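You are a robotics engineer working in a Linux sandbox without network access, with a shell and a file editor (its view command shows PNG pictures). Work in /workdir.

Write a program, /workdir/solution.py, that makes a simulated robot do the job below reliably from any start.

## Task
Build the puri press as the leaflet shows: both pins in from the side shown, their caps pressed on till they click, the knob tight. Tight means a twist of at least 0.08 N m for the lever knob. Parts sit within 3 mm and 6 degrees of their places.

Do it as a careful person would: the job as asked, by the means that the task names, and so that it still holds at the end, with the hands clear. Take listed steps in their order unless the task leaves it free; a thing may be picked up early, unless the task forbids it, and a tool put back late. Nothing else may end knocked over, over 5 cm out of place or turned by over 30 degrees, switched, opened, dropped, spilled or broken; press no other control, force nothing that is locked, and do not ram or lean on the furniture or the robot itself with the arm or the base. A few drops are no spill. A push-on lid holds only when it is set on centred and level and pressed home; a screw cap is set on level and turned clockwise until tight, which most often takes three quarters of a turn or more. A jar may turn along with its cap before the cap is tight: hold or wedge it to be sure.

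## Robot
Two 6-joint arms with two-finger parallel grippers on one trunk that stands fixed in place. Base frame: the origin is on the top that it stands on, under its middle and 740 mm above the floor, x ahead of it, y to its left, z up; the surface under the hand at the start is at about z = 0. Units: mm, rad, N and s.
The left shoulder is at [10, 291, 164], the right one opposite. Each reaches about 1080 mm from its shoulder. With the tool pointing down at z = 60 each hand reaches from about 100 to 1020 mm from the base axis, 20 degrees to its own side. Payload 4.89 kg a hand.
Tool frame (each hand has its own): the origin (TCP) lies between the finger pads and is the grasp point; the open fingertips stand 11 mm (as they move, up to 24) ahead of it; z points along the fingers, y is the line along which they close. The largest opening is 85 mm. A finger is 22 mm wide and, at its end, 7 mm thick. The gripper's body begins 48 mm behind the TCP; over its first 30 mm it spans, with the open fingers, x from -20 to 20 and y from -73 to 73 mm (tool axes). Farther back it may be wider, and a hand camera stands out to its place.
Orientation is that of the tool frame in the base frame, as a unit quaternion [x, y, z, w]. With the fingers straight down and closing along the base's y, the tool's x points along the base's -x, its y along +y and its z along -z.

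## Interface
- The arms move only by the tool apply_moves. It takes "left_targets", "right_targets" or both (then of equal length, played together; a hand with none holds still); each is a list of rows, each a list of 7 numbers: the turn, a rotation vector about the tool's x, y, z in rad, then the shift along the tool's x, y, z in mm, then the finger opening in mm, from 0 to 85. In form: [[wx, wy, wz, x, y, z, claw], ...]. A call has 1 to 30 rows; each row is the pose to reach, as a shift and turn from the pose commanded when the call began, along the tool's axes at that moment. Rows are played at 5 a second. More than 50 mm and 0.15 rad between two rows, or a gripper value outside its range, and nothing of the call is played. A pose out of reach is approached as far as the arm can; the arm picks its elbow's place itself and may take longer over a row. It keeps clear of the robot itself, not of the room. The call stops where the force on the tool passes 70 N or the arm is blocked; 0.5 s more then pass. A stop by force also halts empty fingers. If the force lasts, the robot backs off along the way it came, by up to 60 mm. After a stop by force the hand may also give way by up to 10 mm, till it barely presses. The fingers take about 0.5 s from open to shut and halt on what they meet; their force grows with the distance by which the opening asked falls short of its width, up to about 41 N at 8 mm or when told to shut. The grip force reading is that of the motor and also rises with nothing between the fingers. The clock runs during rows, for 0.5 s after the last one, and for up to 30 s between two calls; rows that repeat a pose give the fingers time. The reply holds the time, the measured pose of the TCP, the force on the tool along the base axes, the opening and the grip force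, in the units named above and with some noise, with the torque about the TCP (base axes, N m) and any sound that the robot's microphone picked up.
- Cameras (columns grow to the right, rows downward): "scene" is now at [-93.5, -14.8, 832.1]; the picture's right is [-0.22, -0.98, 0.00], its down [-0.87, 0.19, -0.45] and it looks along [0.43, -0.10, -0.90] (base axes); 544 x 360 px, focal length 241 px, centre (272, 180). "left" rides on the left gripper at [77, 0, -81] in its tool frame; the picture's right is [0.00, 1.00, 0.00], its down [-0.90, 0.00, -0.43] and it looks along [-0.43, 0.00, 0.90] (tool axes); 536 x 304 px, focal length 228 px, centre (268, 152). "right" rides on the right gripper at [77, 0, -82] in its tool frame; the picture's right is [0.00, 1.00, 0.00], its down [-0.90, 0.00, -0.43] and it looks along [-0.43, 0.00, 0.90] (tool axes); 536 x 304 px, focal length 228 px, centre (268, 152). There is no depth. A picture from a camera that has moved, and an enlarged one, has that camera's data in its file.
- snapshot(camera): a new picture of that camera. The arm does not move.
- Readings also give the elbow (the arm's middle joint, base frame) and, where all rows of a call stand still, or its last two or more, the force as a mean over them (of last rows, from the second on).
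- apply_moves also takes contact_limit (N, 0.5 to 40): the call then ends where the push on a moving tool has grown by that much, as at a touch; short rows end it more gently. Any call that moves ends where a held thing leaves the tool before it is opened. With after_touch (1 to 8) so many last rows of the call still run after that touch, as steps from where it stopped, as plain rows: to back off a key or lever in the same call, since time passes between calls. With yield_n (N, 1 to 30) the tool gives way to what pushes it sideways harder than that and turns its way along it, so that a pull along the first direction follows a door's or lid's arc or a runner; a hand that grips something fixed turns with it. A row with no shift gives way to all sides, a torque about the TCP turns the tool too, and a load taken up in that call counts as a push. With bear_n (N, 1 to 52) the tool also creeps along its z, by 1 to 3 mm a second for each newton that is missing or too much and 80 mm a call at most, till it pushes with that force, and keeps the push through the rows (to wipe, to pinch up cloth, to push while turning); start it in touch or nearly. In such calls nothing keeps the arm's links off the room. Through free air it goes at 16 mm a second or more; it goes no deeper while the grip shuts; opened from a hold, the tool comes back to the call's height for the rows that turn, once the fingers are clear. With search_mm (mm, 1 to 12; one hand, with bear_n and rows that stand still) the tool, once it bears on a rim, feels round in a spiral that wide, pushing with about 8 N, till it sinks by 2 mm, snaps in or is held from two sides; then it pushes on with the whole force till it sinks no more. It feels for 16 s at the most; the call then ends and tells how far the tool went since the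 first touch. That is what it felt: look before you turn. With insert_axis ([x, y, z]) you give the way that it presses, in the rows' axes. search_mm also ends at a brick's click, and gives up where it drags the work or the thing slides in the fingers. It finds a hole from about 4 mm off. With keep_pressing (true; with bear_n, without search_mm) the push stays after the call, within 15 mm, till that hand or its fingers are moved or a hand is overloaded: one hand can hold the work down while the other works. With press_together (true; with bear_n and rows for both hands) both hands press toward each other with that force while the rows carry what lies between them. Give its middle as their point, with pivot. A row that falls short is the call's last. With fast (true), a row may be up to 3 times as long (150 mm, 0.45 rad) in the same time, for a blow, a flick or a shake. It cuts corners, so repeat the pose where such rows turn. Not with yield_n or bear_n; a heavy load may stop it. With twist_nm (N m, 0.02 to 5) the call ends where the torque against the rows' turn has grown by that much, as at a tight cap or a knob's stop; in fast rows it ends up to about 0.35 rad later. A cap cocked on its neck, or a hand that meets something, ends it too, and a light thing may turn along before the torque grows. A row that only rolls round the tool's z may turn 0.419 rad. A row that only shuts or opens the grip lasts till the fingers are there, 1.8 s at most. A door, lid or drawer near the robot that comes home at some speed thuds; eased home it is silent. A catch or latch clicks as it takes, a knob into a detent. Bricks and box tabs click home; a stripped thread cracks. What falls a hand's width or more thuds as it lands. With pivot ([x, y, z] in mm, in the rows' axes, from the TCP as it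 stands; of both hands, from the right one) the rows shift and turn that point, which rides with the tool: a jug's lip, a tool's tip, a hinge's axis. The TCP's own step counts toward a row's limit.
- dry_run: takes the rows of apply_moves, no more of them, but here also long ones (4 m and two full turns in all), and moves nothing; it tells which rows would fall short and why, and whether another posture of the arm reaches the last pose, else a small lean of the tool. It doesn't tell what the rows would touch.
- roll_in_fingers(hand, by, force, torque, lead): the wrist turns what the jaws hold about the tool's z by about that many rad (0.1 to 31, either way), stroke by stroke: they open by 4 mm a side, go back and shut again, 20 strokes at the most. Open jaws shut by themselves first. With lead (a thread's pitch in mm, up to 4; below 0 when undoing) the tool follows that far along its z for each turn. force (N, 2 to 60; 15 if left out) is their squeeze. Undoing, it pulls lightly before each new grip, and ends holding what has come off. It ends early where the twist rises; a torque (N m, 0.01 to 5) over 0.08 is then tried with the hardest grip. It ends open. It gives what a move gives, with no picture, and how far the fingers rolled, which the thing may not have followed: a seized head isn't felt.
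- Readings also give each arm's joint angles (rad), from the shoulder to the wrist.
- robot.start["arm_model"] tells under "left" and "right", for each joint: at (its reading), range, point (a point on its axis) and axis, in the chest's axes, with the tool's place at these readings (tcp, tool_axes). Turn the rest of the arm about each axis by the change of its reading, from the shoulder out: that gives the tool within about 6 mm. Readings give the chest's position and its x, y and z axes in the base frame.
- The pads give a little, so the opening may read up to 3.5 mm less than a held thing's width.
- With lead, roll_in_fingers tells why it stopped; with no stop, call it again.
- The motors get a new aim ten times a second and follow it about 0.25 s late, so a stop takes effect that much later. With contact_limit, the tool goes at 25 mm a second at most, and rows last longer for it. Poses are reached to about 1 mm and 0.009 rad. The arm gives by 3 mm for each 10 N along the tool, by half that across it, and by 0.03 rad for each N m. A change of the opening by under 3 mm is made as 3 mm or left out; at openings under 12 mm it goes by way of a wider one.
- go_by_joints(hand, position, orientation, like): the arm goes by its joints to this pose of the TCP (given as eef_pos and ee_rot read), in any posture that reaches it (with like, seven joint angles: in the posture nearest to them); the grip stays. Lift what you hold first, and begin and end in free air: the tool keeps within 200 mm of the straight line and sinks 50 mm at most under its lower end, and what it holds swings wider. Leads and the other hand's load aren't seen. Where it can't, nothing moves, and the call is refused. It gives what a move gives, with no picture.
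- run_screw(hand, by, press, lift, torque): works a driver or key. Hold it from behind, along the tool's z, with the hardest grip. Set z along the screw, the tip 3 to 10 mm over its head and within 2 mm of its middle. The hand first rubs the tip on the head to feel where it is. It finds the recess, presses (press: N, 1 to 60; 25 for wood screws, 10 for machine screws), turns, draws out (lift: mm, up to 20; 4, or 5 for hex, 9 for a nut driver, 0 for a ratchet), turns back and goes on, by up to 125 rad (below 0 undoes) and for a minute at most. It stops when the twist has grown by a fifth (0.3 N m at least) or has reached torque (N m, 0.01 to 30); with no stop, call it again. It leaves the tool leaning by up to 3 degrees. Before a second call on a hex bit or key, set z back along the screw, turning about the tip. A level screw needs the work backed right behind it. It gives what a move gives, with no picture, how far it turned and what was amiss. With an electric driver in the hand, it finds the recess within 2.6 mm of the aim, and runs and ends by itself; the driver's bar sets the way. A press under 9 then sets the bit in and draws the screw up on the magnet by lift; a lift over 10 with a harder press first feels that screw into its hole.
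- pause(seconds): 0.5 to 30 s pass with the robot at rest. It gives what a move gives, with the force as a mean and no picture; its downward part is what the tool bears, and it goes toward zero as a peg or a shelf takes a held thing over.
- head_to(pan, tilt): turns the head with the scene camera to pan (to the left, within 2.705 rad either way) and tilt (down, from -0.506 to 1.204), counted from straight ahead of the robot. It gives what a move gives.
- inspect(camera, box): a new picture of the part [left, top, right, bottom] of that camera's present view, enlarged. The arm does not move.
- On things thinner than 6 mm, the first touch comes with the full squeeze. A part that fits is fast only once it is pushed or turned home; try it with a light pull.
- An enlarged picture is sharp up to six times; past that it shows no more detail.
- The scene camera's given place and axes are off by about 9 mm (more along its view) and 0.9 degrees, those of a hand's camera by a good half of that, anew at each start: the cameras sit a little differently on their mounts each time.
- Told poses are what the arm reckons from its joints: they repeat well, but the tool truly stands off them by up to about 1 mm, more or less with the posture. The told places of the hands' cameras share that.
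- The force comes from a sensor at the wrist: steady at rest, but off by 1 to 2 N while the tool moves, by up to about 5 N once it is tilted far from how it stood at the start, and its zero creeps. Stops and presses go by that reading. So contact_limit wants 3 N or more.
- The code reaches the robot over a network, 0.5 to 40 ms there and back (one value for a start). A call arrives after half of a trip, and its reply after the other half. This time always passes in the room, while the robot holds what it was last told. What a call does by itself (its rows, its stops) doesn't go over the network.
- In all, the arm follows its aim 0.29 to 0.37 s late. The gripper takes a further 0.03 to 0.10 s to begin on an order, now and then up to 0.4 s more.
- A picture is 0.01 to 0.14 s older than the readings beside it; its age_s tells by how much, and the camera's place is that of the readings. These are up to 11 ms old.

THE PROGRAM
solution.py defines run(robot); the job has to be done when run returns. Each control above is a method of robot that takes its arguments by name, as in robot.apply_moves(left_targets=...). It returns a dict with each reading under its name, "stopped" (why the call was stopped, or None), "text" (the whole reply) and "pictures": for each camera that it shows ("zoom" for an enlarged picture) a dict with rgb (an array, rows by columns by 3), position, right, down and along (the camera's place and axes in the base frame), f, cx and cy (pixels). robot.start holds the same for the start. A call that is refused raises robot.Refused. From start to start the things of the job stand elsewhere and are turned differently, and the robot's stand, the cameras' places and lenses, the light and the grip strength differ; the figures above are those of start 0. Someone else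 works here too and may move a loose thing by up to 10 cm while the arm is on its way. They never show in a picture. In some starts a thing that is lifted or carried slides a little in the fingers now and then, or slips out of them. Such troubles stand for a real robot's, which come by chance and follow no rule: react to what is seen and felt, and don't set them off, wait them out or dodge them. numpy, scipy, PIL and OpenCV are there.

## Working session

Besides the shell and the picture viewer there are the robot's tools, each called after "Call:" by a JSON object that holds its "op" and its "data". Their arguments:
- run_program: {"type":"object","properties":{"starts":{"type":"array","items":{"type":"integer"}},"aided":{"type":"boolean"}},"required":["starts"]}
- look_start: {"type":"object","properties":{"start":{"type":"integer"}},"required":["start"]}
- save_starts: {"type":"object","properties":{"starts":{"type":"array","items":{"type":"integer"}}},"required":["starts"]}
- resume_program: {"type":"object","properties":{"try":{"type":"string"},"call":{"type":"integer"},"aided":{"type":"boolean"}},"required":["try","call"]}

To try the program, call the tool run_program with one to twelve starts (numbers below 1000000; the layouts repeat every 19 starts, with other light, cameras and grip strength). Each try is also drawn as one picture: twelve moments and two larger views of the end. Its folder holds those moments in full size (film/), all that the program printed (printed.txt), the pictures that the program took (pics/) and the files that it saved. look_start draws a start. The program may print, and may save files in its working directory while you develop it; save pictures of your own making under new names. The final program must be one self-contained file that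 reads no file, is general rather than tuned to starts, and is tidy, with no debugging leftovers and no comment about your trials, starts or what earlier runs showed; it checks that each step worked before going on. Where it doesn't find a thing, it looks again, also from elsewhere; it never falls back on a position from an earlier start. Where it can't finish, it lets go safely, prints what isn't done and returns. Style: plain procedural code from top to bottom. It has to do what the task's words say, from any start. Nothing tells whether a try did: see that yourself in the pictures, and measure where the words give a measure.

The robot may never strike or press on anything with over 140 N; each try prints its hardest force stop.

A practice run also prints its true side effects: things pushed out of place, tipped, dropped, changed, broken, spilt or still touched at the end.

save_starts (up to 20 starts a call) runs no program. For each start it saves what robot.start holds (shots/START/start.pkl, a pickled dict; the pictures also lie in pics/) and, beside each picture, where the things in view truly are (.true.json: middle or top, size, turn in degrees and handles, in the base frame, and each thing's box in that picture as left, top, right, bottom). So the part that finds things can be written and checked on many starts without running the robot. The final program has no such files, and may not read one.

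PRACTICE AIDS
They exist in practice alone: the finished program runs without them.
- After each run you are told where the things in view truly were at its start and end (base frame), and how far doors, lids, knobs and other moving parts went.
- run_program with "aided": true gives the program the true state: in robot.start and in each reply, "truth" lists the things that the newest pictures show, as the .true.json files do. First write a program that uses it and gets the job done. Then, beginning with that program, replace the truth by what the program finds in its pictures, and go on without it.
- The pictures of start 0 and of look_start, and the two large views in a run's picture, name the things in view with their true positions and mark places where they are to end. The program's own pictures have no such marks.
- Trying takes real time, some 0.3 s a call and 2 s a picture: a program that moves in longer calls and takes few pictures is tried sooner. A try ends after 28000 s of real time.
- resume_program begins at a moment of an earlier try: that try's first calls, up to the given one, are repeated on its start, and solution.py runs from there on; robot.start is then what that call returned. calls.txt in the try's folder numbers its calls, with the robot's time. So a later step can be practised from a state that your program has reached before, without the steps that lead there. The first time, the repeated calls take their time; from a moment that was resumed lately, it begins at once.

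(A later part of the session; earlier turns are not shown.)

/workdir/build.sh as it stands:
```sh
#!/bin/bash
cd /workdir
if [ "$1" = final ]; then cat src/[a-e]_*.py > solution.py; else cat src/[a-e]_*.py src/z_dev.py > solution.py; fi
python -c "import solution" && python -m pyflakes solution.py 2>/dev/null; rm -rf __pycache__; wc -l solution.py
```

Call:
{"op": "run_program", "data": {"starts": [70012,70013,70014,70015,70016,70017,70018,70019,70020,70021,70022,70023], "aided": true}}

```text
start 70012: the program ran to its end; ended at 789 s after 454 calls; force stops 0; side effects: none; picture: runs/042_start70012/film.png
truly, at the start (base frame, mm): press plate middle [369.0, 145.0, 25.0], turned -90.0 degrees; press lever middle [312.0, -197.0, 34.0], turned 89.0 degrees; hinge pin middle [237.0, 193.0, 26.0], turned -67.0 degrees; hinge pin middle [237.0, 89.0, 26.0], turned -98.0 degrees; lever knob middle [467.0, -314.0, 28.0], turned 162.0 degrees; puri press leaflet middle [599.0, -16.0, 133.0], turned -89.0 degrees; red chutney pot middle [528.0, 421.0, 26.0], turned -90.0 degrees; egg pakoda middle [444.0, 421.0, 25.0], turned -60.0 degrees; press base middle [332.0, -50.0, 45.0], turned -90.0 degrees; small bamboo board middle [340.0, -50.0, 13.0], turned -90.0 degrees
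truly, at the end (base frame, mm): press plate middle [346.0, -52.0, 45.0], turned -92.0 degrees; press lever middle [342.0, -53.0, 71.0], turned -91.0 degrees; hinge pin middle [425.0, -52.0, 42.0], turned 179.0 degrees; hinge pin middle [239.0, -47.0, 66.0], turned -180.0 degrees; lever knob middle [443.0, -55.0, 90.0], turned -164.0 degrees; pin cap middle [238.0, -80.0, 66.0], turned -3.0 degrees; pin cap middle [424.0, -85.0, 42.0], turned 179.0 degrees; green chutney pot middle [528.0, 499.0, 26.0], turned -90.0 degrees; egg pakoda middle [444.0, 499.0, 25.0], turned -130.0 degrees; egg pakoda middle [368.0, 499.0, 25.0], turned 90.0 degrees; red chutney pot middle [528.0, 421.0, 26.0], turned -90.0 degrees; platter middle [450.0, 460.0, 6.0], turned -90.0 degrees; egg pakoda middle [444.0, 421.0, 25.0], turned -60.0 degrees; egg pakoda middle [368.0, 421.0, 25.0], turned 160.0 degrees
Setback: the fingers didn't close on the knob.
The press is built.

start 70013: the program ran to its end; ended at 737 s after 420 calls; force stops 0; side effects: none; picture: runs/042_start70013/film.png
truly, at the start (base frame, mm): press plate middle [369.0, 195.0, 25.0], turned -90.0 degrees; press lever middle [343.0, -155.0, 33.0], turned -90.0 degrees; hinge pin middle [237.0, 243.0, 26.0], turned -85.0 degrees; hinge pin middle [237.0, 139.0, 26.0], turned -85.0 degrees; lever knob middle [341.0, -275.0, 28.0], turned -95.0 degrees; pin cap middle [249.0, -233.0, 28.0], turned 0.0 degrees; pin cap middle [309.0, -233.0, 28.0], turned 0.0 degrees; puri press leaflet middle [610.0, -3.0, 133.0], turned -92.0 degrees; red chutney pot middle [528.0, 471.0, 26.0], turned -90.0 degrees; egg pakoda middle [444.0, 471.0, 25.0], turned -60.0 degrees; press base middle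 [332.0, 0.0, 45.0], turned -90.0 degrees; small bamboo board middle [340.0, 0.0, 13.0], turned -90.0 degrees; egg pakoda middle [368.0, 471.0, 25.0], turned 160.0 degrees; platter middle [450.0, 510.0, 6.0], turned -90.0 degrees; green chutney pot middle [528.0, 549.0, 26.0], turned -90.0 degrees; egg pakoda middle [444.0, 549.0, 25.0], turned -130.0 degrees
truly, at the end (base frame, mm): press plate middle [345.0, -1.0, 45.0], turned -92.0 degrees; press lever middle [341.0, 0.0, 71.0], turned -92.0 degrees; hinge pin middle [424.0, -2.0, 42.0], turned 177.0 degrees; hinge pin middle [238.0, 7.0, 66.0], turned -3.0 degrees; lever knob middle [442.0, -3.0, 90.0], turned -50.0 degrees; pin cap middle [236.0, -26.0, 66.0], turned -3.0 degrees; pin cap middle [423.0, -35.0, 42.0], turned -3.0 degrees; green chutney pot middle [528.0, 549.0, 26.0], turned -90.0 degrees; egg pakoda middle [444.0, 549.0, 25.0], turned -130.0 degrees; red chutney pot middle [528.0, 471.0, 26.0], turned -90.0 degrees; egg pakoda middle [444.0, 471.0, 25.0], turned -60.0 degrees; platter middle [450.0, 510.0, 6.0], turned -90.0 degrees; egg pakoda middle [368.0, 471.0, 25.0], turned 160.0 degrees
The press is built.

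start 70014: the program ran to its end; ended at 812 s after 478 calls; force stops 0; side effects: none; picture: runs/042_start70014/film.png
truly, at the start (base frame, mm): press plate middle [319.0, 195.0, 25.0], turned -90.0 degrees; press lever middle [293.0, -155.0, 33.0], turned -90.0 degrees; hinge pin middle [187.0, 243.0, 26.0], turned -85.0 degrees; hinge pin middle [187.0, 139.0, 26.0], turned -85.0 degrees; lever knob middle [288.0, -288.0, 28.0], turned 146.0 degrees; puri press leaflet middle [554.0, 42.0, 133.0], turned -86.0 degrees; red chutney pot middle [478.0, 471.0, 26.0], turned -90.0 degrees
truly, at the end (base frame, mm): press plate middle [296.0, -2.0, 45.0], turned -89.0 degrees; press lever middle [291.0, -3.0, 71.0], turned -89.0 degrees; hinge pin middle [188.0, -1.0, 66.0], turned 1.0 degrees; hinge pin middle [375.0, 2.0, 42.0], turned 0.0 degrees; lever knob middle [393.0, -1.0, 90.0], turned -166.0 degrees; pin cap middle [189.0, -34.0, 66.0], turned 1.0 degrees; pin cap middle [375.0, -31.0, 42.0], turned 1.0 degrees; green chutney pot middle [478.0, 549.0, 26.0], turned -90.0 degrees; red chutney pot middle [478.0, 471.0, 26.0], turned -90.0 degrees; egg pakoda middle [394.0, 549.0, 25.0], turned -130.0 degrees; egg pakoda middle [394.0, 471.0, 25.0], turned -60.0 degrees; platter middle [400.0, 510.0, 6.0], turned -90.0 degrees
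Setback: the plate isn't where it was.
Setback: the lever sat askew.
The press is built.

start 70015: the program ran to its end; ended at 757 s after 416 calls; force stops 0; side effects: none; picture: runs/042_start70015/film.png
truly, at the start (base frame, mm): press plate middle [375.0, 150.0, 25.0], turned 82.0 degrees; press lever middle [343.0, -205.0, 33.0], turned -90.0 degrees; hinge pin middle [237.0, 193.0, 26.0], turned -85.0 degrees; hinge pin middle [237.0, 89.0, 26.0], turned -85.0 degrees; lever knob middle [361.0, -325.0, 28.0], turned 124.0 degrees; pin cap middle [249.0, -283.0, 28.0], turned 0.0 degrees; pin cap middle [309.0, -283.0, 28.0], turned 0.0 degrees; puri press leaflet middle [599.0, -74.0, 133.0], turned -90.0 degrees; press base middle [332.0, -50.0, 45.0], turned -90.0 degrees; red chutney pot middle [528.0, 421.0, 26.0], turned -90.0 degrees; small bamboo board middle [340.0, -50.0, 13.0], turned -90.0 degrees; egg pakoda middle [444.0, 421.0, 25.0], turned -60.0 degrees; egg pakoda middle [368.0, 421.0, 25.0], turned 160.0 degrees; platter middle [450.0, 460.0, 6.0], turned -90.0 degrees
truly, at the end (base frame, mm): press plate middle [346.0, -51.0, 45.0], turned -91.0 degrees; press lever middle [341.0, -52.0, 71.0], turned -91.0 degrees; hinge pin middle [425.0, -50.0, 42.0], turned -5.0 degrees; hinge pin middle [238.0, -47.0, 66.0], turned -179.0 degrees; lever knob middle [442.0, -53.0, 90.0], turned 154.0 degrees; pin cap middle [237.0, -80.0, 66.0], turned -3.0 degrees; pin cap middle [424.0, -83.0, 42.0], turned -1.0 degrees; green chutney pot middle [528.0, 499.0, 26.0], turned -90.0 degrees; egg pakoda middle [444.0, 499.0, 25.0], turned -130.0 degrees; egg pakoda middle [368.0, 499.0, 25.0], turned 90.0 degrees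; red chutney pot middle [528.0, 421.0, 26.0], turned -90.0 degrees; egg pakoda middle [444.0, 421.0, 25.0], turned -60.0 degrees; platter middle [450.0, 460.0, 6.0], turned -90.0 degrees; egg pakoda middle [368.0, 421.0, 25.0], turned 160.0 degrees
The press is built.

start 70016: the program ran to its end; ended at 763 s after 455 calls; force stops 0; side effects: none; picture: runs/042_start70016/film.png
truly, at the start (base frame, mm): press plate middle [319.0, 195.0, 25.0], turned -90.0 degrees; press lever middle [293.0, -155.0, 33.0], turned -90.0 degrees; hinge pin middle [187.0, 243.0, 26.0], turned -85.0 degrees; hinge pin middle [187.0, 139.0, 26.0], turned -85.0 degrees; lever knob middle [409.0, -251.0, 28.0], turned 141.0 degrees; pin cap middle [199.0, -233.0, 28.0], turned 0.0 degrees; puri press leaflet middle [558.0, -2.0, 133.0], turned -89.0 degrees; red chutney pot middle [478.0, 471.0, 26.0], turned -90.0 degrees; press base middle [282.0, 0.0, 45.0], turned -90.0 degrees; small bamboo board middle [290.0, 0.0, 13.0], turned -90.0 degrees; egg pakoda middle [394.0, 471.0, 25.0], turned -60.0 degrees
truly, at the end (base frame, mm): press plate middle [296.0, -1.0, 45.0], turned -90.0 degrees; press lever middle [294.0, -1.0, 71.0], turned -90.0 degrees; hinge pin middle [189.0, 1.0, 66.0], turned -3.0 degrees; hinge pin middle [375.0, 2.0, 42.0], turned 0.0 degrees; lever knob middle [395.0, -1.0, 90.0], turned -168.0 degrees; pin cap middle [189.0, -32.0, 66.0], turned 0.0 degrees; pin cap middle [375.0, -32.0, 42.0], turned 0.0 degrees; green chutney pot middle [478.0, 549.0, 26.0], turned -90.0 degrees; red chutney pot middle [478.0, 471.0, 26.0], turned -90.0 degrees; egg pakoda middle [394.0, 549.0, 25.0], turned -130.0 degrees;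 egg pakoda middle [394.0, 471.0, 25.0], turned -60.0 degrees; platter middle [400.0, 510.0, 6.0], turned -90.0 degrees
Setback: the lever sat askew.
The press is built.

start 70017: the program ran to its end; ended at 878 s after 561 calls; force stops 0; side effects: none; picture: runs/042_start70017/film.png
truly, at the start (base frame, mm): press plate middle [269.0, 245.0, 25.0], turned -90.0 degrees; press lever middle [200.0, -143.0, 25.0], turned -87.0 degrees; hinge pin middle [137.0, 189.0, 26.0], turned -85.0 degrees; lever knob middle [347.0, -211.0, 28.0], turned -108.0 degrees; pin cap middle [149.0, -183.0, 28.0], turned 0.0 degrees; pin cap middle [209.0, -183.0, 28.0], turned 0.0 degrees; red chutney pot middle [428.0, 521.0, 26.0], turned -90.0 degrees; puri press leaflet middle [510.0, 134.0, 133.0], turned -90.0 degrees; platter middle [350.0, 560.0, 6.0], turned -90.0 degrees
truly, at the end (base frame, mm): press plate middle [245.0, 49.0, 45.0], turned -91.0 degrees; press lever middle [240.0, 49.0, 71.0], turned -90.0 degrees; hinge pin middle [324.0, 51.0, 42.0], turned 180.0 degrees; hinge pin middle [137.0, 52.0, 66.0], turned -179.0 degrees; lever knob middle [341.0, 49.0, 90.0], turned -66.0 degrees; pin cap middle [137.0, 19.0, 66.0], turned -178.0 degrees; pin cap middle [323.0, 18.0, 42.0], turned 180.0 degrees; red chutney pot middle [428.0, 521.0, 26.0], turned -90.0 degrees; platter middle [350.0, 560.0, 6.0], turned -90.0 degrees
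Setback: the fingers didn't get down to the lever.
The press is built.

start 70018: the program ran to its end; ended at 816 s after 460 calls; force stops 0; side effects: none; picture: runs/042_start70018/film.png
truly, at the start (base frame, mm): press plate middle [369.0, 95.0, 25.0], turned -90.0 degrees; press lever middle [292.0, -384.0, 25.0], turned -86.0 degrees; hinge pin middle [237.0, 143.0, 26.0], turned -85.0 degrees; hinge pin middle [237.0, 39.0, 26.0], turned -85.0 degrees; lever knob middle [327.0, -220.0, 28.0], turned 169.0 degrees; puri press leaflet middle [603.0, -168.0, 133.0], turned -87.0 degrees; press base middle [332.0, -100.0, 45.0], turned -90.0 degrees; small bamboo board middle [340.0, -100.0, 13.0], turned -90.0 degrees; red chutney pot middle [528.0, 371.0, 26.0], turned -90.0 degrees; egg pakoda middle [444.0, 371.0, 25.0], turned -60.0 degrees
truly, at the end (base frame, mm): press plate middle [346.0, -102.0, 45.0], turned -89.0 degrees; press lever middle [341.0, -101.0, 71.0], turned -89.0 degrees; hinge pin middle [424.0, -98.0, 42.0], turned -179.0 degrees; hinge pin middle [238.0, -100.0, 66.0], turned -179.0 degrees; lever knob middle [442.0, -99.0, 90.0], turned -166.0 degrees; pin cap middle [238.0, -133.0, 66.0], turned -179.0 degrees; pin cap middle [425.0, -131.0, 42.0], turned 1.0 degrees; green chutney pot middle [528.0, 449.0, 26.0], turned -90.0 degrees; egg pakoda middle [444.0, 449.0, 25.0], turned -130.0 degrees; egg pakoda middle [368.0, 449.0, 25.0], turned 90.0 degrees; platter middle [450.0, 410.0, 6.0], turned -90.0 degrees; red chutney pot middle [528.0, 371.0, 26.0], turned -90.0 degrees; egg pakoda middle [444.0, 371.0, 25.0], turned -60.0 degrees; egg pakoda middle [368.0, 371.0, 25.0], turned 160.0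 degrees
Setback: the plate slipped out of the fingers.
The press is built.

start 70019: the program ran to its end; ended at 824 s after 492 calls; force stops 0; side effects: none; picture: runs/042_start70019/film.png
truly, at the start (base frame, mm): press plate middle [330.0, 231.0, 25.0], turned 16.0 degrees; press lever middle [293.0, -155.0, 33.0], turned -90.0 degrees; hinge pin middle [187.0, 243.0, 26.0], turned -85.0 degrees; hinge pin middle [187.0, 139.0, 26.0], turned -85.0 degrees; lever knob middle [386.0, -202.0, 28.0], turned 78.0 degrees; pin cap middle [199.0, -233.0, 28.0], turned 0.0 degrees; pin cap middle [259.0, -233.0, 28.0], turned 0.0 degrees; puri press leaflet middle [557.0, -13.0, 133.0], turned -87.0 degrees; red chutney pot middle [478.0, 471.0, 26.0], turned -90.0 degrees; egg pakoda middle [394.0, 471.0, 25.0], turned -60.0 degrees; green chutney pot middle [478.0, 549.0, 26.0], turned -90.0 degrees; press base middle [282.0, 0.0, 45.0], turned -90.0 degrees; platter middle [400.0, 510.0, 6.0], turned -90.0 degrees; small bamboo board middle [290.0, 0.0, 13.0], turned -90.0 degrees; egg pakoda middle [394.0, 549.0, 25.0], turned -130.0 degrees; egg pakoda middle [318.0, 471.0, 25.0], turned 160.0 degrees
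truly, at the end (base frame, mm): press plate middle [296.0, -2.0, 45.0], turned -91.0 degrees; press lever middle [291.0, -3.0, 71.0], turned -91.0 degrees; hinge pin middle [188.0, 3.0, 66.0], turned -4.0 degrees; lever knob middle [392.0, -5.0, 90.0], turned 108.0 degrees; pin cap middle [187.0, -30.0, 66.0], turned -2.0 degrees; pin cap middle [374.0, -34.0, 42.0], turned -1.0 degrees; green chutney pot middle [478.0, 549.0, 26.0], turned -90.0 degrees; red chutney pot middle [478.0, 471.0, 26.0], turned -90.0 degrees; egg pakoda middle [394.0, 471.0, 25.0], turned -60.0 degrees; platter middle [400.0, 510.0, 6.0], turned -90.0 degrees
Setback: the plate isn't where it was.
Setback: the lever slipped out of the fingers.
The press is built.

start 70020: the program ran to its end; ended at 727 s after 417 calls; force stops 0; side effects: none; picture: runs/042_start70020/film.png
truly, at the start (base frame, mm): press plate middle [365.0, 180.0, 25.0], turned 75.0 degrees; press lever middle [300.0, -193.0, 32.0], turned 103.0 degrees; hinge pin middle [237.0, 193.0, 26.0], turned -85.0 degrees; hinge pin middle [237.0, 89.0, 26.0], turned -85.0 degrees; lever knob middle [450.0, -224.0, 28.0], turned -61.0 degrees; puri press leaflet middle [600.0, -44.0, 133.0], turned -93.0 degrees; press base middle [332.0, -50.0, 45.0], turned -90.0 degrees; red chutney pot middle [528.0, 421.0, 26.0], turned -90.0 degrees; small bamboo board middle [340.0, -50.0, 13.0], turned -90.0 degrees; egg pakoda middle [444.0, 421.0, 25.0], turned -60.0 degrees
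truly, at the end (base frame, mm): press plate middle [345.0, -51.0, 45.0], turned -91.0 degrees; press lever middle [340.0, -52.0, 71.0], turned -91.0 degrees; hinge pin middle [424.0, -48.0, 42.0], turned -1.0 degrees; hinge pin middle [237.0, -47.0, 66.0], turned -179.0 degrees; lever knob middle [441.0, -54.0, 90.0], turned -38.0 degrees; pin cap middle [237.0, -81.0, 66.0], turned -3.0 degrees; pin cap middle [424.0, -81.0, 42.0], turned 180.0 degrees; green chutney pot middle [528.0, 499.0, 26.0], turned -90.0 degrees; egg pakoda middle [444.0, 499.0, 25.0], turned -130.0 degrees; egg pakoda middle [368.0, 499.0, 25.0], turned 90.0 degrees; red chutney pot middle [528.0, 421.0, 26.0], turned -90.0 degrees; platter middle [450.0, 460.0, 6.0], turned -90.0 degrees; egg pakoda middle [444.0, 421.0, 25.0], turned -60.0 degrees; egg pakoda middle [368.0, 421.0, 25.0], turned 160.0 degrees
The press is built.

start 70021: the program ran to its end; ended at 846 s after 567 calls; force stops 0; side effects: none; picture: runs/042_start70021/film.png
truly, at the start (base frame, mm): press plate middle [250.0, 145.0, 25.0], turned -8.0 degrees; press lever middle [243.0, -205.0, 33.0], turned -90.0 degrees; hinge pin middle [137.0, 193.0, 26.0], turned -85.0 degrees; hinge pin middle [137.0, 89.0, 26.0], turned -85.0 degrees; lever knob middle [262.0, -330.0, 28.0], turned 12.0 degrees; puri press leaflet middle [513.0, -59.0, 133.0], turned -90.0 degrees
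truly, at the end (base frame, mm): press plate middle [245.0, -52.0, 45.0], turned -89.0 degrees; press lever middle [243.0, -52.0, 71.0], turned -90.0 degrees; hinge pin middle [138.0, -50.0, 66.0], turned 1.0 degrees; hinge pin middle [324.0, -48.0, 42.0], turned -179.0 degrees; lever knob middle [344.0, -51.0, 90.0], turned 136.0 degrees; pin cap middle [139.0, -83.0, 66.0], turned 0.0 degrees; pin cap middle [324.0, -81.0, 42.0], turned 1.0 degrees; green chutney pot middle [428.0, 499.0, 26.0], turned -90.0 degrees; red chutney pot middle [428.0, 421.0, 26.0], turned -90.0 degrees; platter middle [350.0, 460.0, 6.0], turned -90.0 degrees; egg pakoda middle [344.0, 421.0, 25.0], turned -60.0 degrees
Setback: the plate isn't where it was.
The press is built.

start 70022: the program ran to its end; ended at 751 s after 434 calls; force stops 0; side effects: none; picture: runs/042_start70022/film.png
truly, at the start (base frame, mm): press plate middle [319.0, 195.0, 25.0], turned -90.0 degrees; press lever middle [280.0, -149.0, 33.0], turned -90.0 degrees; hinge pin middle [187.0, 243.0, 26.0], turned -85.0 degrees; hinge pin middle [187.0, 139.0, 26.0], turned -85.0 degrees; lever knob middle [303.0, -277.0, 28.0], turned 57.0 degrees; puri press leaflet middle [557.0, -46.0, 133.0], turned -90.0 degrees; red chutney pot middle [478.0, 471.0, 26.0], turned -90.0 degrees; press base middle [282.0, 0.0, 45.0], turned -90.0 degrees
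truly, at the end (base frame, mm): press plate middle [295.0, -2.0, 45.0], turned -89.0 degrees; press lever middle [290.0, -2.0, 71.0], turned -89.0 degrees; hinge pin middle [187.0, -1.0, 66.0], turned 0.0 degrees; hinge pin middle [373.0, 1.0, 42.0], turned -179.0 degrees; lever knob middle [392.0, 0.0, 90.0], turned 88.0 degrees; pin cap middle [188.0, -35.0, 66.0], turned 1.0 degrees; pin cap middle [374.0, -32.0, 42.0], turned 1.0 degrees; green chutney pot middle [478.0, 549.0, 26.0], turned -90.0 degrees; red chutney pot middle [478.0, 471.0, 26.0], turned -90.0 degrees; egg pakoda middle [394.0, 549.0, 25.0], turned -130.0 degrees; egg pakoda middle [394.0, 471.0, 25.0], turned -60.0 degrees; platter middle [400.0, 510.0, 6.0], turned -90.0 degrees
The press is built.

start 70023: the program ran to its end; ended at 958 s after 553 calls; force stops 0; side effects: none; picture: runs/042_start70023/film.png
truly, at the start (base frame, mm): press plate middle [374.0, 200.0, 25.0], turned 17.0 degrees; press lever middle [362.0, -161.0, 33.0], turned -105.0 degrees; hinge pin middle [237.0, 243.0, 26.0], turned -85.0 degrees; hinge pin middle [237.0, 139.0, 26.0], turned -85.0 degrees; lever knob middle [537.0, -268.0, 16.0], turned 108.0 degrees; puri press leaflet middle [608.0, -5.0, 133.0], turned -91.0 degrees; red chutney pot middle [528.0, 471.0, 26.0], turned -90.0 degrees; egg pakoda middle [444.0, 471.0, 25.0], turned -60.0 degrees; press base middle [332.0, 0.0, 45.0], turned -90.0 degrees; small bamboo board middle [340.0, 0.0, 13.0], turned -90.0 degrees; egg pakoda middle [368.0, 471.0, 25.0], turned 160.0 degrees; platter middle [450.0, 510.0, 6.0], turned -90.0 degrees; green chutney pot middle [528.0, 549.0, 26.0], turned -90.0 degrees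; egg pakoda middle [444.0, 549.0, 25.0], turned -130.0 degrees
truly, at the end (base frame, mm): press plate middle [346.0, -2.0, 45.0], turned -90.0 degrees; press lever middle [343.0, -2.0, 71.0], turned -90.0 degrees; hinge pin middle [239.0, 1.0, 65.0], turned 0.0 degrees; hinge pin middle [425.0, 1.0, 42.0], turned -179.0 degrees; lever knob middle [444.0, -1.0, 90.0], turned -122.0 degrees; pin cap middle [425.0, -32.0, 42.0], turned -180.0 degrees; pin cap middle [239.0, -32.0, 65.0], turned 0.0 degrees; green chutney pot middle [528.0, 549.0, 26.0], turned -90.0 degrees; egg pakoda middle [444.0, 549.0, 25.0], turned -130.0 degrees; red chutney pot middle [528.0, 471.0, 26.0], turned -90.0 degrees; egg pakoda middle [444.0, 471.0, 25.0], turned -60.0 degrees; platter middle [450.0, 510.0, 6.0], turned -90.0 degrees; egg pakoda middle [368.0, 471.0, 25.0], turned 160.0 degrees
Setback: the lever sat askew.
The press is built.
```

```bash
cd /workdir && ./build.sh final && wc -l solution.py && python -c "import ast;ast.parse(open('solution.py').read())" && grep -n -i -E "truth|debug|dev|start ?[0-9]|trial|pickle|open\(|imwrite|TODO|run [0-9]" solution.py | head -30; sed -n 1,420p solution.py
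```

```text
1548 solution.py
1548 solution.py
509:    trial = dict(view, told=view["told"] @ frame(shifts[scores.argmax()]))
510:    fit([trial], {name: (pose, np.eye(3), [0.1] * 6)}, [1.5, 1, 0.7])
511:    if match([trial], name, pose)[1] > match([view], name, pose)[1] + 0.18:
512:        view["told"] = trial["told"] @ nudge(trial["off"])
"""Builds the puri press: plate, far pin and cap, lever, near pin and cap, knob.

Every part is found by fitting its outline to the pictures of the hand cameras. One hand
carries a part while the other hand's camera watches it being lined up with the base.
Lengths are in mm, angles in rad; a pose is a 4 x 4 matrix in the robot's base frame.
"""
from functools import lru_cache, partial

import cv2
import numpy as np
from numpy.linalg import inv, norm
from scipy.spatial.transform import Rotation

EX, EY, EZ = np.eye(3)
DOWN = np.diag([-1.0, 1.0, -1.0])       # tool pointing down, its camera toward the robot
SIDE = {"left": 1, "right": -1}
OTHER = {"left": "right", "right": "left"}
BOARD = 12.0                            # height of the board's top
PLATE_TOP = 36.0                        # and of the plate's top on the base
WORK_PLACE = (230, 420)                 # how far from the base parts are searched for
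WRIST = 242                             # from the TCP back to the middle of the wrist
LUG = 21.4                              # from the middle of a hinge to a lug's outer face

link = {}       # the robot and its latest reading
lens = {}       # camera: its picture size, focal length and told place
mount = {}      # camera: how far it truly sits off its told place
claw = {}       # hand: the opening asked for
held = {}       # name: the hand that carries it, its grip, and its pose in the tool frame
where = {}      # name: pose of each thing that has been found
built = []      # names of the parts that are on the base
fast = []       # names of the caps that have clicked, and of the knob once it is tight
snags = []      # tool poses at which a grip has failed


# ---------------------------------------------------------------- poses

def unit(v):
    return np.asarray(v, float) / (norm(v, axis=-1, keepdims=True) + 1e-12)


def turn(w):
    return Rotation.from_rotvec(w).as_matrix()


def rotvec(R):
    return Rotation.from_matrix(R).as_rotvec()


def frame(p=(0, 0, 0), R=np.eye(3)):
    T = np.eye(4)
    T[:3, :3], T[:3, 3] = R, p
    return T


def at(T, points):
    """The points, given in the frame T, in the frame that T is given in."""
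    return np.asarray(points, float) @ T[:3, :3].T + T[:3, 3]


def moved(T, shift):
    return frame(shift) @ T


def swing(a, b):
    """The smallest turn that takes direction a to direction b."""
    axis = np.cross(a, b)
    return (unit(axis) if norm(axis) > 1e-9 else EX) * np.arctan2(norm(axis), a @ b)


# ---------------------------------------------------------------- shapes
# A shape is a list of rods, boxes and drawn rings with rounded edges. Each lists points on
# its edges as (point, tangent, normal of one face, normal of the other face).

def circle(z, radius, count):
    angle = (np.arange(count) + 0.5) * 2 * np.pi / count
    out = np.stack([np.cos(angle), np.sin(angle), 0 * angle], 1)
    return z * EZ + radius * out, np.cross(EZ, out), out


def solid(T, soft, edges, **size):
    edges = np.array(edges) @ T[:3, :3].T
    edges[:, 0] += T[:3, 3]
    return dict(size, T=T, back=inv(T), soft=soft, edges=edges)


def rod(a, b, radius, radius_b=None, soft=0.5):
    a, b = np.array(a, float), np.array(b, float)
    half = norm(b - a) / 2 - soft
    ra, rb = radius - soft, (radius_b or radius) - soft
    taper, edges = (rb - ra) / (2 * half), []
    for end, r in ((-1, ra), (1, rb)):
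        points, tangents, out = circle(end * half, r, int(24 + 1.2 * r))
        edges += list(np.stack([points, tangents, 0 * out + end * EZ, unit(out - taper * EZ)], 1))
    T = frame((a + b) / 2, turn(swing(EZ, unit(b - a))))
    return solid(T, soft, edges, half=half, radius=(ra + rb) / 2, taper=taper)


def box(low, high, soft=0.6, T=np.eye(4)):
    low, high = np.minimum(low, high) + soft, np.maximum(low, high) - soft
    half, edges = (high - low) / 2, []
    for i in range(3):
        along, one, two = np.roll(np.eye(3), -i, 0)
        count = int(min(3 + half[i] / 3, 30))
        for t in (np.arange(count) + 0.5) * 2 / count - 1:
            edges += [[half * (t * along + p * one + q * two), along, p * one, q * two]
                      for p in (-1, 1) for q in (-1, 1)]
    return solid(T @ frame((low + high) / 2), soft, edges, corner=half)


def ring(centre, normal, radius, seam=False):
    points, tangents, out = circle(0, radius, 32)
    face = out if seam else 0 * out + EZ
    edges = np.stack([points, tangents, face, face], 1)
    return solid(frame(centre, turn(swing(EZ, normal))), 0, edges)


def eye(x, z, half_width):
    """The bored barrel with which plate and lever sit in their hinges."""
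    return [rod([x, -half_width, z], [x, half_width, z], 10),
            ring([x, half_width, z], EY, 5.5), ring([x, -half_width, z], -EY, 5.5)]


def lugs(x, z):
    """The two lugs of one of the base's hinges."""
    return [part for s in (-1, 1) for part in (
        rod([x, s * 12.6, z], [x, s * LUG, z], 11), box([x - 10.5, s * 12.6, 18], [x + 10.5, s * LUG, z - 5.8]),
        ring([x, s * LUG, z], s * EY, 5.5), ring([x, s * 12.6, z], -s * EY, 5.5))]


# Each part goes onto the base along its own -z.
SHAPES = {
    "base": [rod([0, 0, 10.3], [0, 0, 20], 75), *lugs(93.2, 31), *lugs(-93.2, 54.2),
             box([71, -LUG, 10.3], [104, LUG, 19.6]), box([-71, -LUG, 10.3], [-104, LUG, 19.6])],
    "plate": [rod([0, 0, 0], [0, 0, 5], 75), box([-58, -8.7, 1], [61.6, 8.7, 25.7]),
              box([58.9, -11.4, 5], [89, 11.4, 17.8]), *eye(93.2, 11, 11.6)],
    "lever": [box([4, -8, -7.6], [205, 8, 7.6]), rod([205.4, 0, -7.9], [205.4, 0, 7.9], 11.9),
              rod([205.4, 0, 0], [205.4, 0, 19.9], 3.9, soft=0.9), *eye(0, 0, 11.6)],
    "pin": [rod([0, 0, 0], [0, 0, 16], 8, soft=1), rod([0, 0, 2], [0, 0, -51.6], 3.9, soft=0),
            rod([0, 0, -51.6], [0, 0, -54.3], 3.9, 2.2, soft=0)],
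    "cap": [rod([0, 0, 0], [0, 0, 16], 8.9, soft=1), ring([0, 0, 0], -EZ, 4.6), ring([0, 0, 10.2], EZ, 8.9, seam=True)],
    "knob": [rod([0, 0, 0], [0, 0, 16], 10), rod([0, 0, 15.3], [0, 0, 32], 16, soft=4.5),
             ring([0, 0, 0], -EZ, 4.4)],
    "leaflet": [box([0, -210, 0], [3, 210, 303], T=frame(R=turn(0.506 * EY)))],
}
MIDDLE = {"base": (0, 0, 20), "plate": (0, 0, 8), "lever": (103, 0, 0), "pin": (0, 0, -15),
          "cap": (0, 0, 8), "knob": (0, 0, 19), "leaflet": (0, 0, 0)}
SPREAD = {"base": 112, "plate": 105, "lever": 116, "pin": 40, "cap": 13, "knob": 22, "leaflet": 230}
ROUND = ("pin", "cap", "knob")
# The ways a thing can lie: its turn, and the height of its middle over what it lies on.
RESTS = {
    "base": [(0 * EX, 20)], "plate": [(0 * EX, 8)], "leaflet": [(0 * EX, -BOARD)],
    "lever": [(0 * EX, 13), (1.571 * EX, 12), (-1.571 * EX, 12), (3.142 * EX, 14)],
    "pin": [(1.571 * EY, 10)],
    "cap": [(1.571 * EY, 13), (0 * EX, 8), (3.142 * EX, 8)],
    "knob": [(0 * EX, 19), (1.571 * EY, 16), (1.28 * EY, 15), (3.142 * EX, 13)],
}
# The colour of a thing, as weights of log red, green and blue that set it off from wood.
GREY, GOLD, RED, WHITE = (-1, 0, 1), (0, 0.7, -0.7), (0.7, -0.7, 0), (-0.2, 0.2, 0.4)
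TINT = {"base": GREY, "plate": GREY, "lever": GREY, "pin": GOLD, "cap": RED, "knob": RED, "leaflet": WHITE}


def kind(name):
    return name.split()[-1]


def middle(name, pose=None):
    return at(where[name] if pose is None else pose, MIDDLE[kind(name)])


def fingertip(opening):
    """How far the fingertips stand ahead of the TCP."""
    return 24 - 13 * ((opening - 10) / 75) ** 2


@lru_cache(maxsize=None)
def gripper(opening):
    """The hand with its camera and wrist, in the tool frame."""
    tip, y, knuckle = fingertip(opening), opening / 2, 56 + opening / 9
    parts = [box([-20, -38, -80], [20, 38, -49]), box([-32, -42, -100], [32, 42, -76]),
             rod([0, 0, -90], [0, 0, -280], 44), box([40, -24, -120], [94, 24, -84]),
             box([-75, -24, -150], [0, 24, -105])]
    for s in (-1, 1):
        hinge, root = np.array([0, s * (y + 6), tip - 40]), np.array([0, s * 14, -60])
        bar = frame(hinge, turn(swing(-EZ, unit(root - hinge))))
        parts += [box([-11, s * y, tip - 38], [11, s * (y + 7), tip]),
                  box([-8, s * (y + 5), tip - 45], [8, s * (y + 15), tip - 5]),
                  box([-19, -s * 4, 4], [19, s * 14, -norm(root - hinge)], T=bar),
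                  rod([0, s * (y + 16), tip - 42], [0, s * (y + 28), tip - 58], 9),
                  rod([0, s * (y + 28), tip - 58], [0, s * knuckle, -70], 9)]
    return parts


def dots(shape):
    return np.concatenate([part["edges"][:, 0] for part in shape])


def lowest(shape, T):
    return min(at(T, part["edges"][:, 0])[:, 2].min() - part["soft"] for part in shape)


def gap(shape, points):
    """Distance of each point from the shape."""
    least = np.full(len(points), 1e3)
    for part in shape:
        p = at(part["back"], points)
        if "corner" in part:
            q = abs(p) - part["corner"]
        elif "radius" in part:
            q = np.c_[abs(p[:, 2]) - part["half"], norm(p[:, :2], axis=1) - part["radius"]]
        else:
            continue
        least = np.minimum(least, norm(np.maximum(q, 0), axis=1) + np.minimum(q.max(1), 0) - part["soft"])
    return least


def apart(one, pose, other, other_pose):
    """The least distance between two shapes."""
    T = inv(pose) @ other_pose
    return min(gap(one, at(T, dots(other))).min(), gap(other, at(inv(T), dots(one))).min())


def covered(shape, points, viewpoint):
    """Which of the points the shape hides from the viewpoint."""
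    hit = np.zeros(len(points), bool)
    for part in shape:
        p, grow = at(part["back"], points), 0.7 * part["soft"] - 0.3
        d = at(part["back"], viewpoint) - p + 1e-9
        if "corner" in part:
            mid, reach = -p / d, (part["corner"] + grow) / abs(d)
        elif "radius" in part:
            flat = (d[:, :2] ** 2).sum(1)
            t = -(p[:, :2] * d[:, :2]).sum(1) / flat
            radius = part["radius"] - abs(part["taper"]) * part["half"] + grow
            inside = radius ** 2 - ((p + t[:, None] * d)[:, :2] ** 2).sum(1)
            mid = np.c_[t, -p[:, 2] / d[:, 2]]
            reach = np.c_[np.sqrt(np.maximum(inside, 0) / flat), (part["half"] + grow) / abs(d[:, 2])]
        else:
            continue
        hit |= np.maximum((mid - reach).max(1), 0) < np.minimum((mid + reach).min(1), 0.9)
    return hit


def outline(shape, viewpoint):
    """The edges that show from the viewpoint: points, tangents, outward normals, and
    whether each is on the silhouette."""
    found = []
    for part in shape:
        points, tangents, one, two = part["edges"].transpose(1, 0, 2)
        sight = unit(viewpoint - points)
        face_one, face_two = (one * sight).sum(1), (two * sight).sum(1)
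        out = unit(np.cross(tangents, sight))
        out *= np.where(((one + two) * out).sum(1) < 0, -1, 1)[:, None]
        rim = face_one * face_two < 0
        keep = rim | ((face_one > 0) & (part["soft"] < 1.1))
        points = points + part["soft"] * np.where(rim[:, None], out, unit(one + two))
        found.append([x[keep] for x in (points, tangents, out, rim)])
        if "radius" in part:
            p, R = at(part["back"], viewpoint), part["T"][:3, :3]
            cos = (part["radius"] + part["soft"] + part["taper"] * p[2]) / (norm(p[:2]) + 1e-9)
            count, toward = int(3 + part["half"] * 0.7), unit(p * [1, 1, 0])
            z = ((np.arange(count) + 0.5) * 2 / count - 1)[:, None] * part["half"]
            for s in (-1, 1) if abs(cos) < 0.98 else ():
                side = cos * toward + s * np.sqrt(1 - cos ** 2) * np.cross(EZ, toward)
                out, along = unit(side - part["taper"] * EZ), EZ + part["taper"] * side
                points = at(part["T"], part["radius"] * side + z * along + part["soft"] * out)
                found.append([points, 0 * z + R @ unit(along), 0 * z + R @ out, np.ones(count, bool)])
    found = [np.concatenate(x) for x in zip(*found)]
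    shows = ~covered(shape, found[0], viewpoint)
    return [x[shows] for x in found]


# ---------------------------------------------------------------- fitting shapes to pictures

SEEN, SURE = 0.42, 0.6          # shares of an outline that have to show in the pictures
LOOSE = [8, 8, 8, 10, 10, 20]   # play of a loose part, in mm and hundredths of a rad


def nudge(x):
    """The small pose for a shift in mm and a turn in hundredths of a rad."""
    return frame(x[:3], turn(x[3:] / 100))


def told(picture):
    """The pose of the camera as the picture tells it."""
    axes = np.stack([picture["right"], picture["down"], picture["along"]], 1)
    return frame(picture["position"], Rotation.from_matrix(axes).as_matrix())


def make_view(camera, picture, hands):
    """A picture made ready for fitting; hands are the shapes and poses that may hide things in it."""
    smooth = cv2.GaussianBlur(picture["rgb"].astype(np.float32), (0, 0), 0.6)
    return dict(camera=camera, told=told(picture), f=picture["f"], centre=np.array([picture["cx"], picture["cy"]]),
                rgb=smooth, logs=np.log(smooth + 12), hands=hands, off=np.zeros(6), maps={})


def eye_of(view):
    """The corrected pose of the view's camera."""
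    return view["told"] @ nudge(mount[view["camera"]] + view["off"])


def pixels(view, points):
    q = at(inv(eye_of(view)), points)
    return q[..., :2] / np.maximum(q[..., 2:], 1e-3) * view["f"] + view["centre"]


def pixels_per_mm(view, point):
    return view["f"] / norm(point - eye_of(view)[:3, 3])


def unhidden(view, name, points):
    """Which points lie in the picture with no hand or other thing in front of them."""
    uv, viewpoint = pixels(view, points), eye_of(view)[:3, 3]
    free = ((uv > 3) & (uv < np.array(view["rgb"].shape[1::-1]) - 3)).all(1)
    for shape, T in view["hands"] + [(SHAPES[kind(n)], T) for n, T in where.items() if n != name]:
        free[free] = ~covered(shape, at(inv(T), points[free]), at(inv(T), viewpoint))
    return free


def traced(view, name, pose):
    """The thing's outline at this pose: points, their pixels and outward directions in the
    picture, and whether each is on the silhouette."""
    points, tangents, out, rim = outline(SHAPES[kind(name)], at(inv(pose), eye_of(view)[:3, 3]))
    uv, ahead, beyond = (pixels(view, at(pose, points + 0.1 * d)) for d in (0, tangents, out))
    across = unit(ahead - uv)[:, ::-1] * [-1, 1]
    return points, uv, across * np.where(((beyond - uv) * across).sum(1) < 0, -1, 1)[:, None], rim


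def sample(image, uv):
    uv = (uv - 0.5).astype(np.float32)
    return cv2.remap(image, uv[..., 0], uv[..., 1], cv2.INTER_CUBIC, borderMode=cv2.BORDER_REPLICATE)


def marks(view, name, pose, span):
    """The picture's edges within span mm of the thing's outline, or None if it hardly shows."""
    points, uv, across, rim = traced(view, name, pose)
    free = unhidden(view, name, at(pose, points))
    if free.sum() < 12:
        return None
    points, uv, across, rim = points[free], uv[free], across[free], rim[free]
    scale = pixels_per_mm(view, middle(name, pose))
    span = np.clip(span * scale, 1.2, 40)
    steps = np.arange(-2 * int(span) - 4, 2 * int(span) + 5) * 0.5
    line, along = uv[:, None] + steps[:, None] * across[:, None], across[:, None, ::-1] * [-1, 1]
    profile = sum(sample(view["rgb"], line + t * along) for t in (-1.5, 0, 1.5)) / 3
    steps, slope = steps[1:-1], norm(profile[:, 2:] - profile[:, :-2], axis=2)
    peak = (slope >= np.roll(slope, 1, 1)) & (slope >= np.roll(slope, -1, 1)) & (abs(steps) <= span)
    merit = peak * slope / (slope + 15) * np.exp(-0.5 * (steps / span) ** 2)
    if kind(name) == "pin":     # highlights on brass make edges too, but its colour doesn't end there
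        colour = cv2.blur(np.log(np.maximum(profile, 0) + 12) @ TINT["pin"], (5, 1))
        merit[rim] *= np.clip(0.5 + 15 * (colour[:, :-2] - colour[:, 2:]), 0.1, 1.2)[rim]
    row, best = np.arange(len(uv)), np.clip(merit.argmax(1), 1, len(steps) - 2)
    a, b, c = (slope[row, best + k] for k in (-1, 0, 1))
    off = steps[best] + np.clip(0.25 * (a - c) / np.minimum(a - 2 * b + c, -1e-6), -0.25, 0.25)
    weight = (merit[row, best] > 0.2) * np.where(rim, 1, 0.5)
    sharp = peak[row, best] * np.clip(b / 12 - 0.2, 0, 1) * np.exp(-0.5 * (off / max(0.6, 0.35 * scale)) ** 2)
    sides = sample(view["logs"], uv[:, None] + np.array([-1, 1])[:, None] * across[:, None] * max(2, 1.2 * scale))
    tinted = np.clip((sides[:, 0] - sides[:, 1]) @ TINT[kind(name)] / 0.2, -1, 1)
    return dict(points=points, uv=uv + off[:, None] * across, across=across, rim=rim, weight=weight, scale=scale,
                sharp=sharp, tinted=tinted[rim], share=free.mean())


def match(views, name, pose):
    """How much the pictures speak for the pose, and what share of its outline they bear out."""
    seen = [m for m in (marks(view, name, pose, 0.8) for view in views) if m]
    if not seen:
        return -np.inf, 0.0
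    sharp, tinted = (np.concatenate([m[key] for m in seen]) for key in ("sharp", "tinted"))
    shown = 2 * max(m["share"] for m in seen)
    if kind(name) in ROUND:
        sharp = sharp * np.clip(2.5 * tinted.sum() / max(len(tinted), 1), 0, 1) * min(1, 0.1 + shown)
    return (sharp - 0.35).sum(), sharp.mean() * min(1, 0.4 + shown)


def fit(views, guesses, spans, calibrate=False):
    """Moves the things, and the cameras a little, till the outlines lie on the pictures' edges.
    guesses: name -> (pose, axes, how far it may shift along and turn about these axes).
    With the light a thing looks a little fatter or thinner; that is allowed for in each picture."""
    names, cameras = list(guesses), sorted({view["camera"] for view in views}) if calibrate else []
    x = np.array([np.zeros(6)] * len(names) + [view["off"] for view in views] + [mount[c] for c in cameras])
    play = np.array([guesses[n][2] for n in names] + [[0.6] * 3 + [0.1] * 3] * len(views)
                    + [[6] * 3 + [1] * 3] * len(cameras), float).ravel()
    play = np.r_[play, np.full(len(views) * len(names), 0.15)]
    poses = {n: guesses[n][0] for n in names}
    for span in spans:
        slopes, errors, weights = [np.zeros((0, len(play)))], [[]], [[]]
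        for v, view in enumerate(views):
            C = eye_of(view)
            for i, name in enumerate(names):
                m = marks(view, name, poses[name], span)
                if m:
                    points, axes = at(poses[name], m["points"]), guesses[name][1]
                    q, noise = at(inv(C), points), max(0.4, 0.12 * m["scale"])
                    pull = np.c_[m["across"], -(m["across"] * q[:, :2]).sum(1) / q[:, 2]] * view["f"] / q[:, 2:]
                    push, lever = pull @ C[:3, :3].T, points - middle(name, poses[name])
                    J, swell = np.zeros((len(q), *x.shape)), np.zeros((len(q), len(views), len(names)))
                    J[:, i] = np.c_[push @ axes, np.cross(lever, push) @ axes / 100]
                    J[:, len(names) + v] = -np.c_[pull, np.cross(q, pull) / 100]
                    if calibrate:
                        J[:, len(names) + len(views) + cameras.index(view["camera"])] = J[:, len(names) + v]
                    swell[:, v, i] = m["rim"] * m["scale"]
                    slopes.append(np.c_[J.reshape(len(q), -1), swell.reshape(len(q), -1)] / noise)
                    errors.append(((m["uv"] - pixels(view, points)) * m["across"]).sum(1) / noise)
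                    weights.append(m["weight"] / 4)
        J, error, weight = np.vstack(slopes), np.concatenate(errors), np.concatenate(weights)
        step, so_far = np.zeros(len(play)), np.pad(x.ravel(), (0, len(play) - x.size))
        for tolerance in np.array([5, 5, 2, 1, 1, 1]) * max(1, 3 * span):
            w = weight / (1 + ((error - J @ step) / tolerance) ** 2)
            step = np.linalg.solve(J.T @ (J * w[:, None]) + np.diag(play ** -2), J.T @ (w * error) - so_far / play ** 2)
        x = x + step[:x.size].reshape(x.shape)
        for name, change in zip(names, x):
            pose, axes, _ = guesses[name]
            about = frame(middle(name, pose), axes)
            poses[name] = about @ nudge(change) @ inv(about) @ pose
        for view, off in zip(views, x[len(names):]):
            view["off"] = off
        mount.update(zip(cameras, x[len(names) + len(views):]))
    return poses


def edge_maps(view, what, shrink):
```

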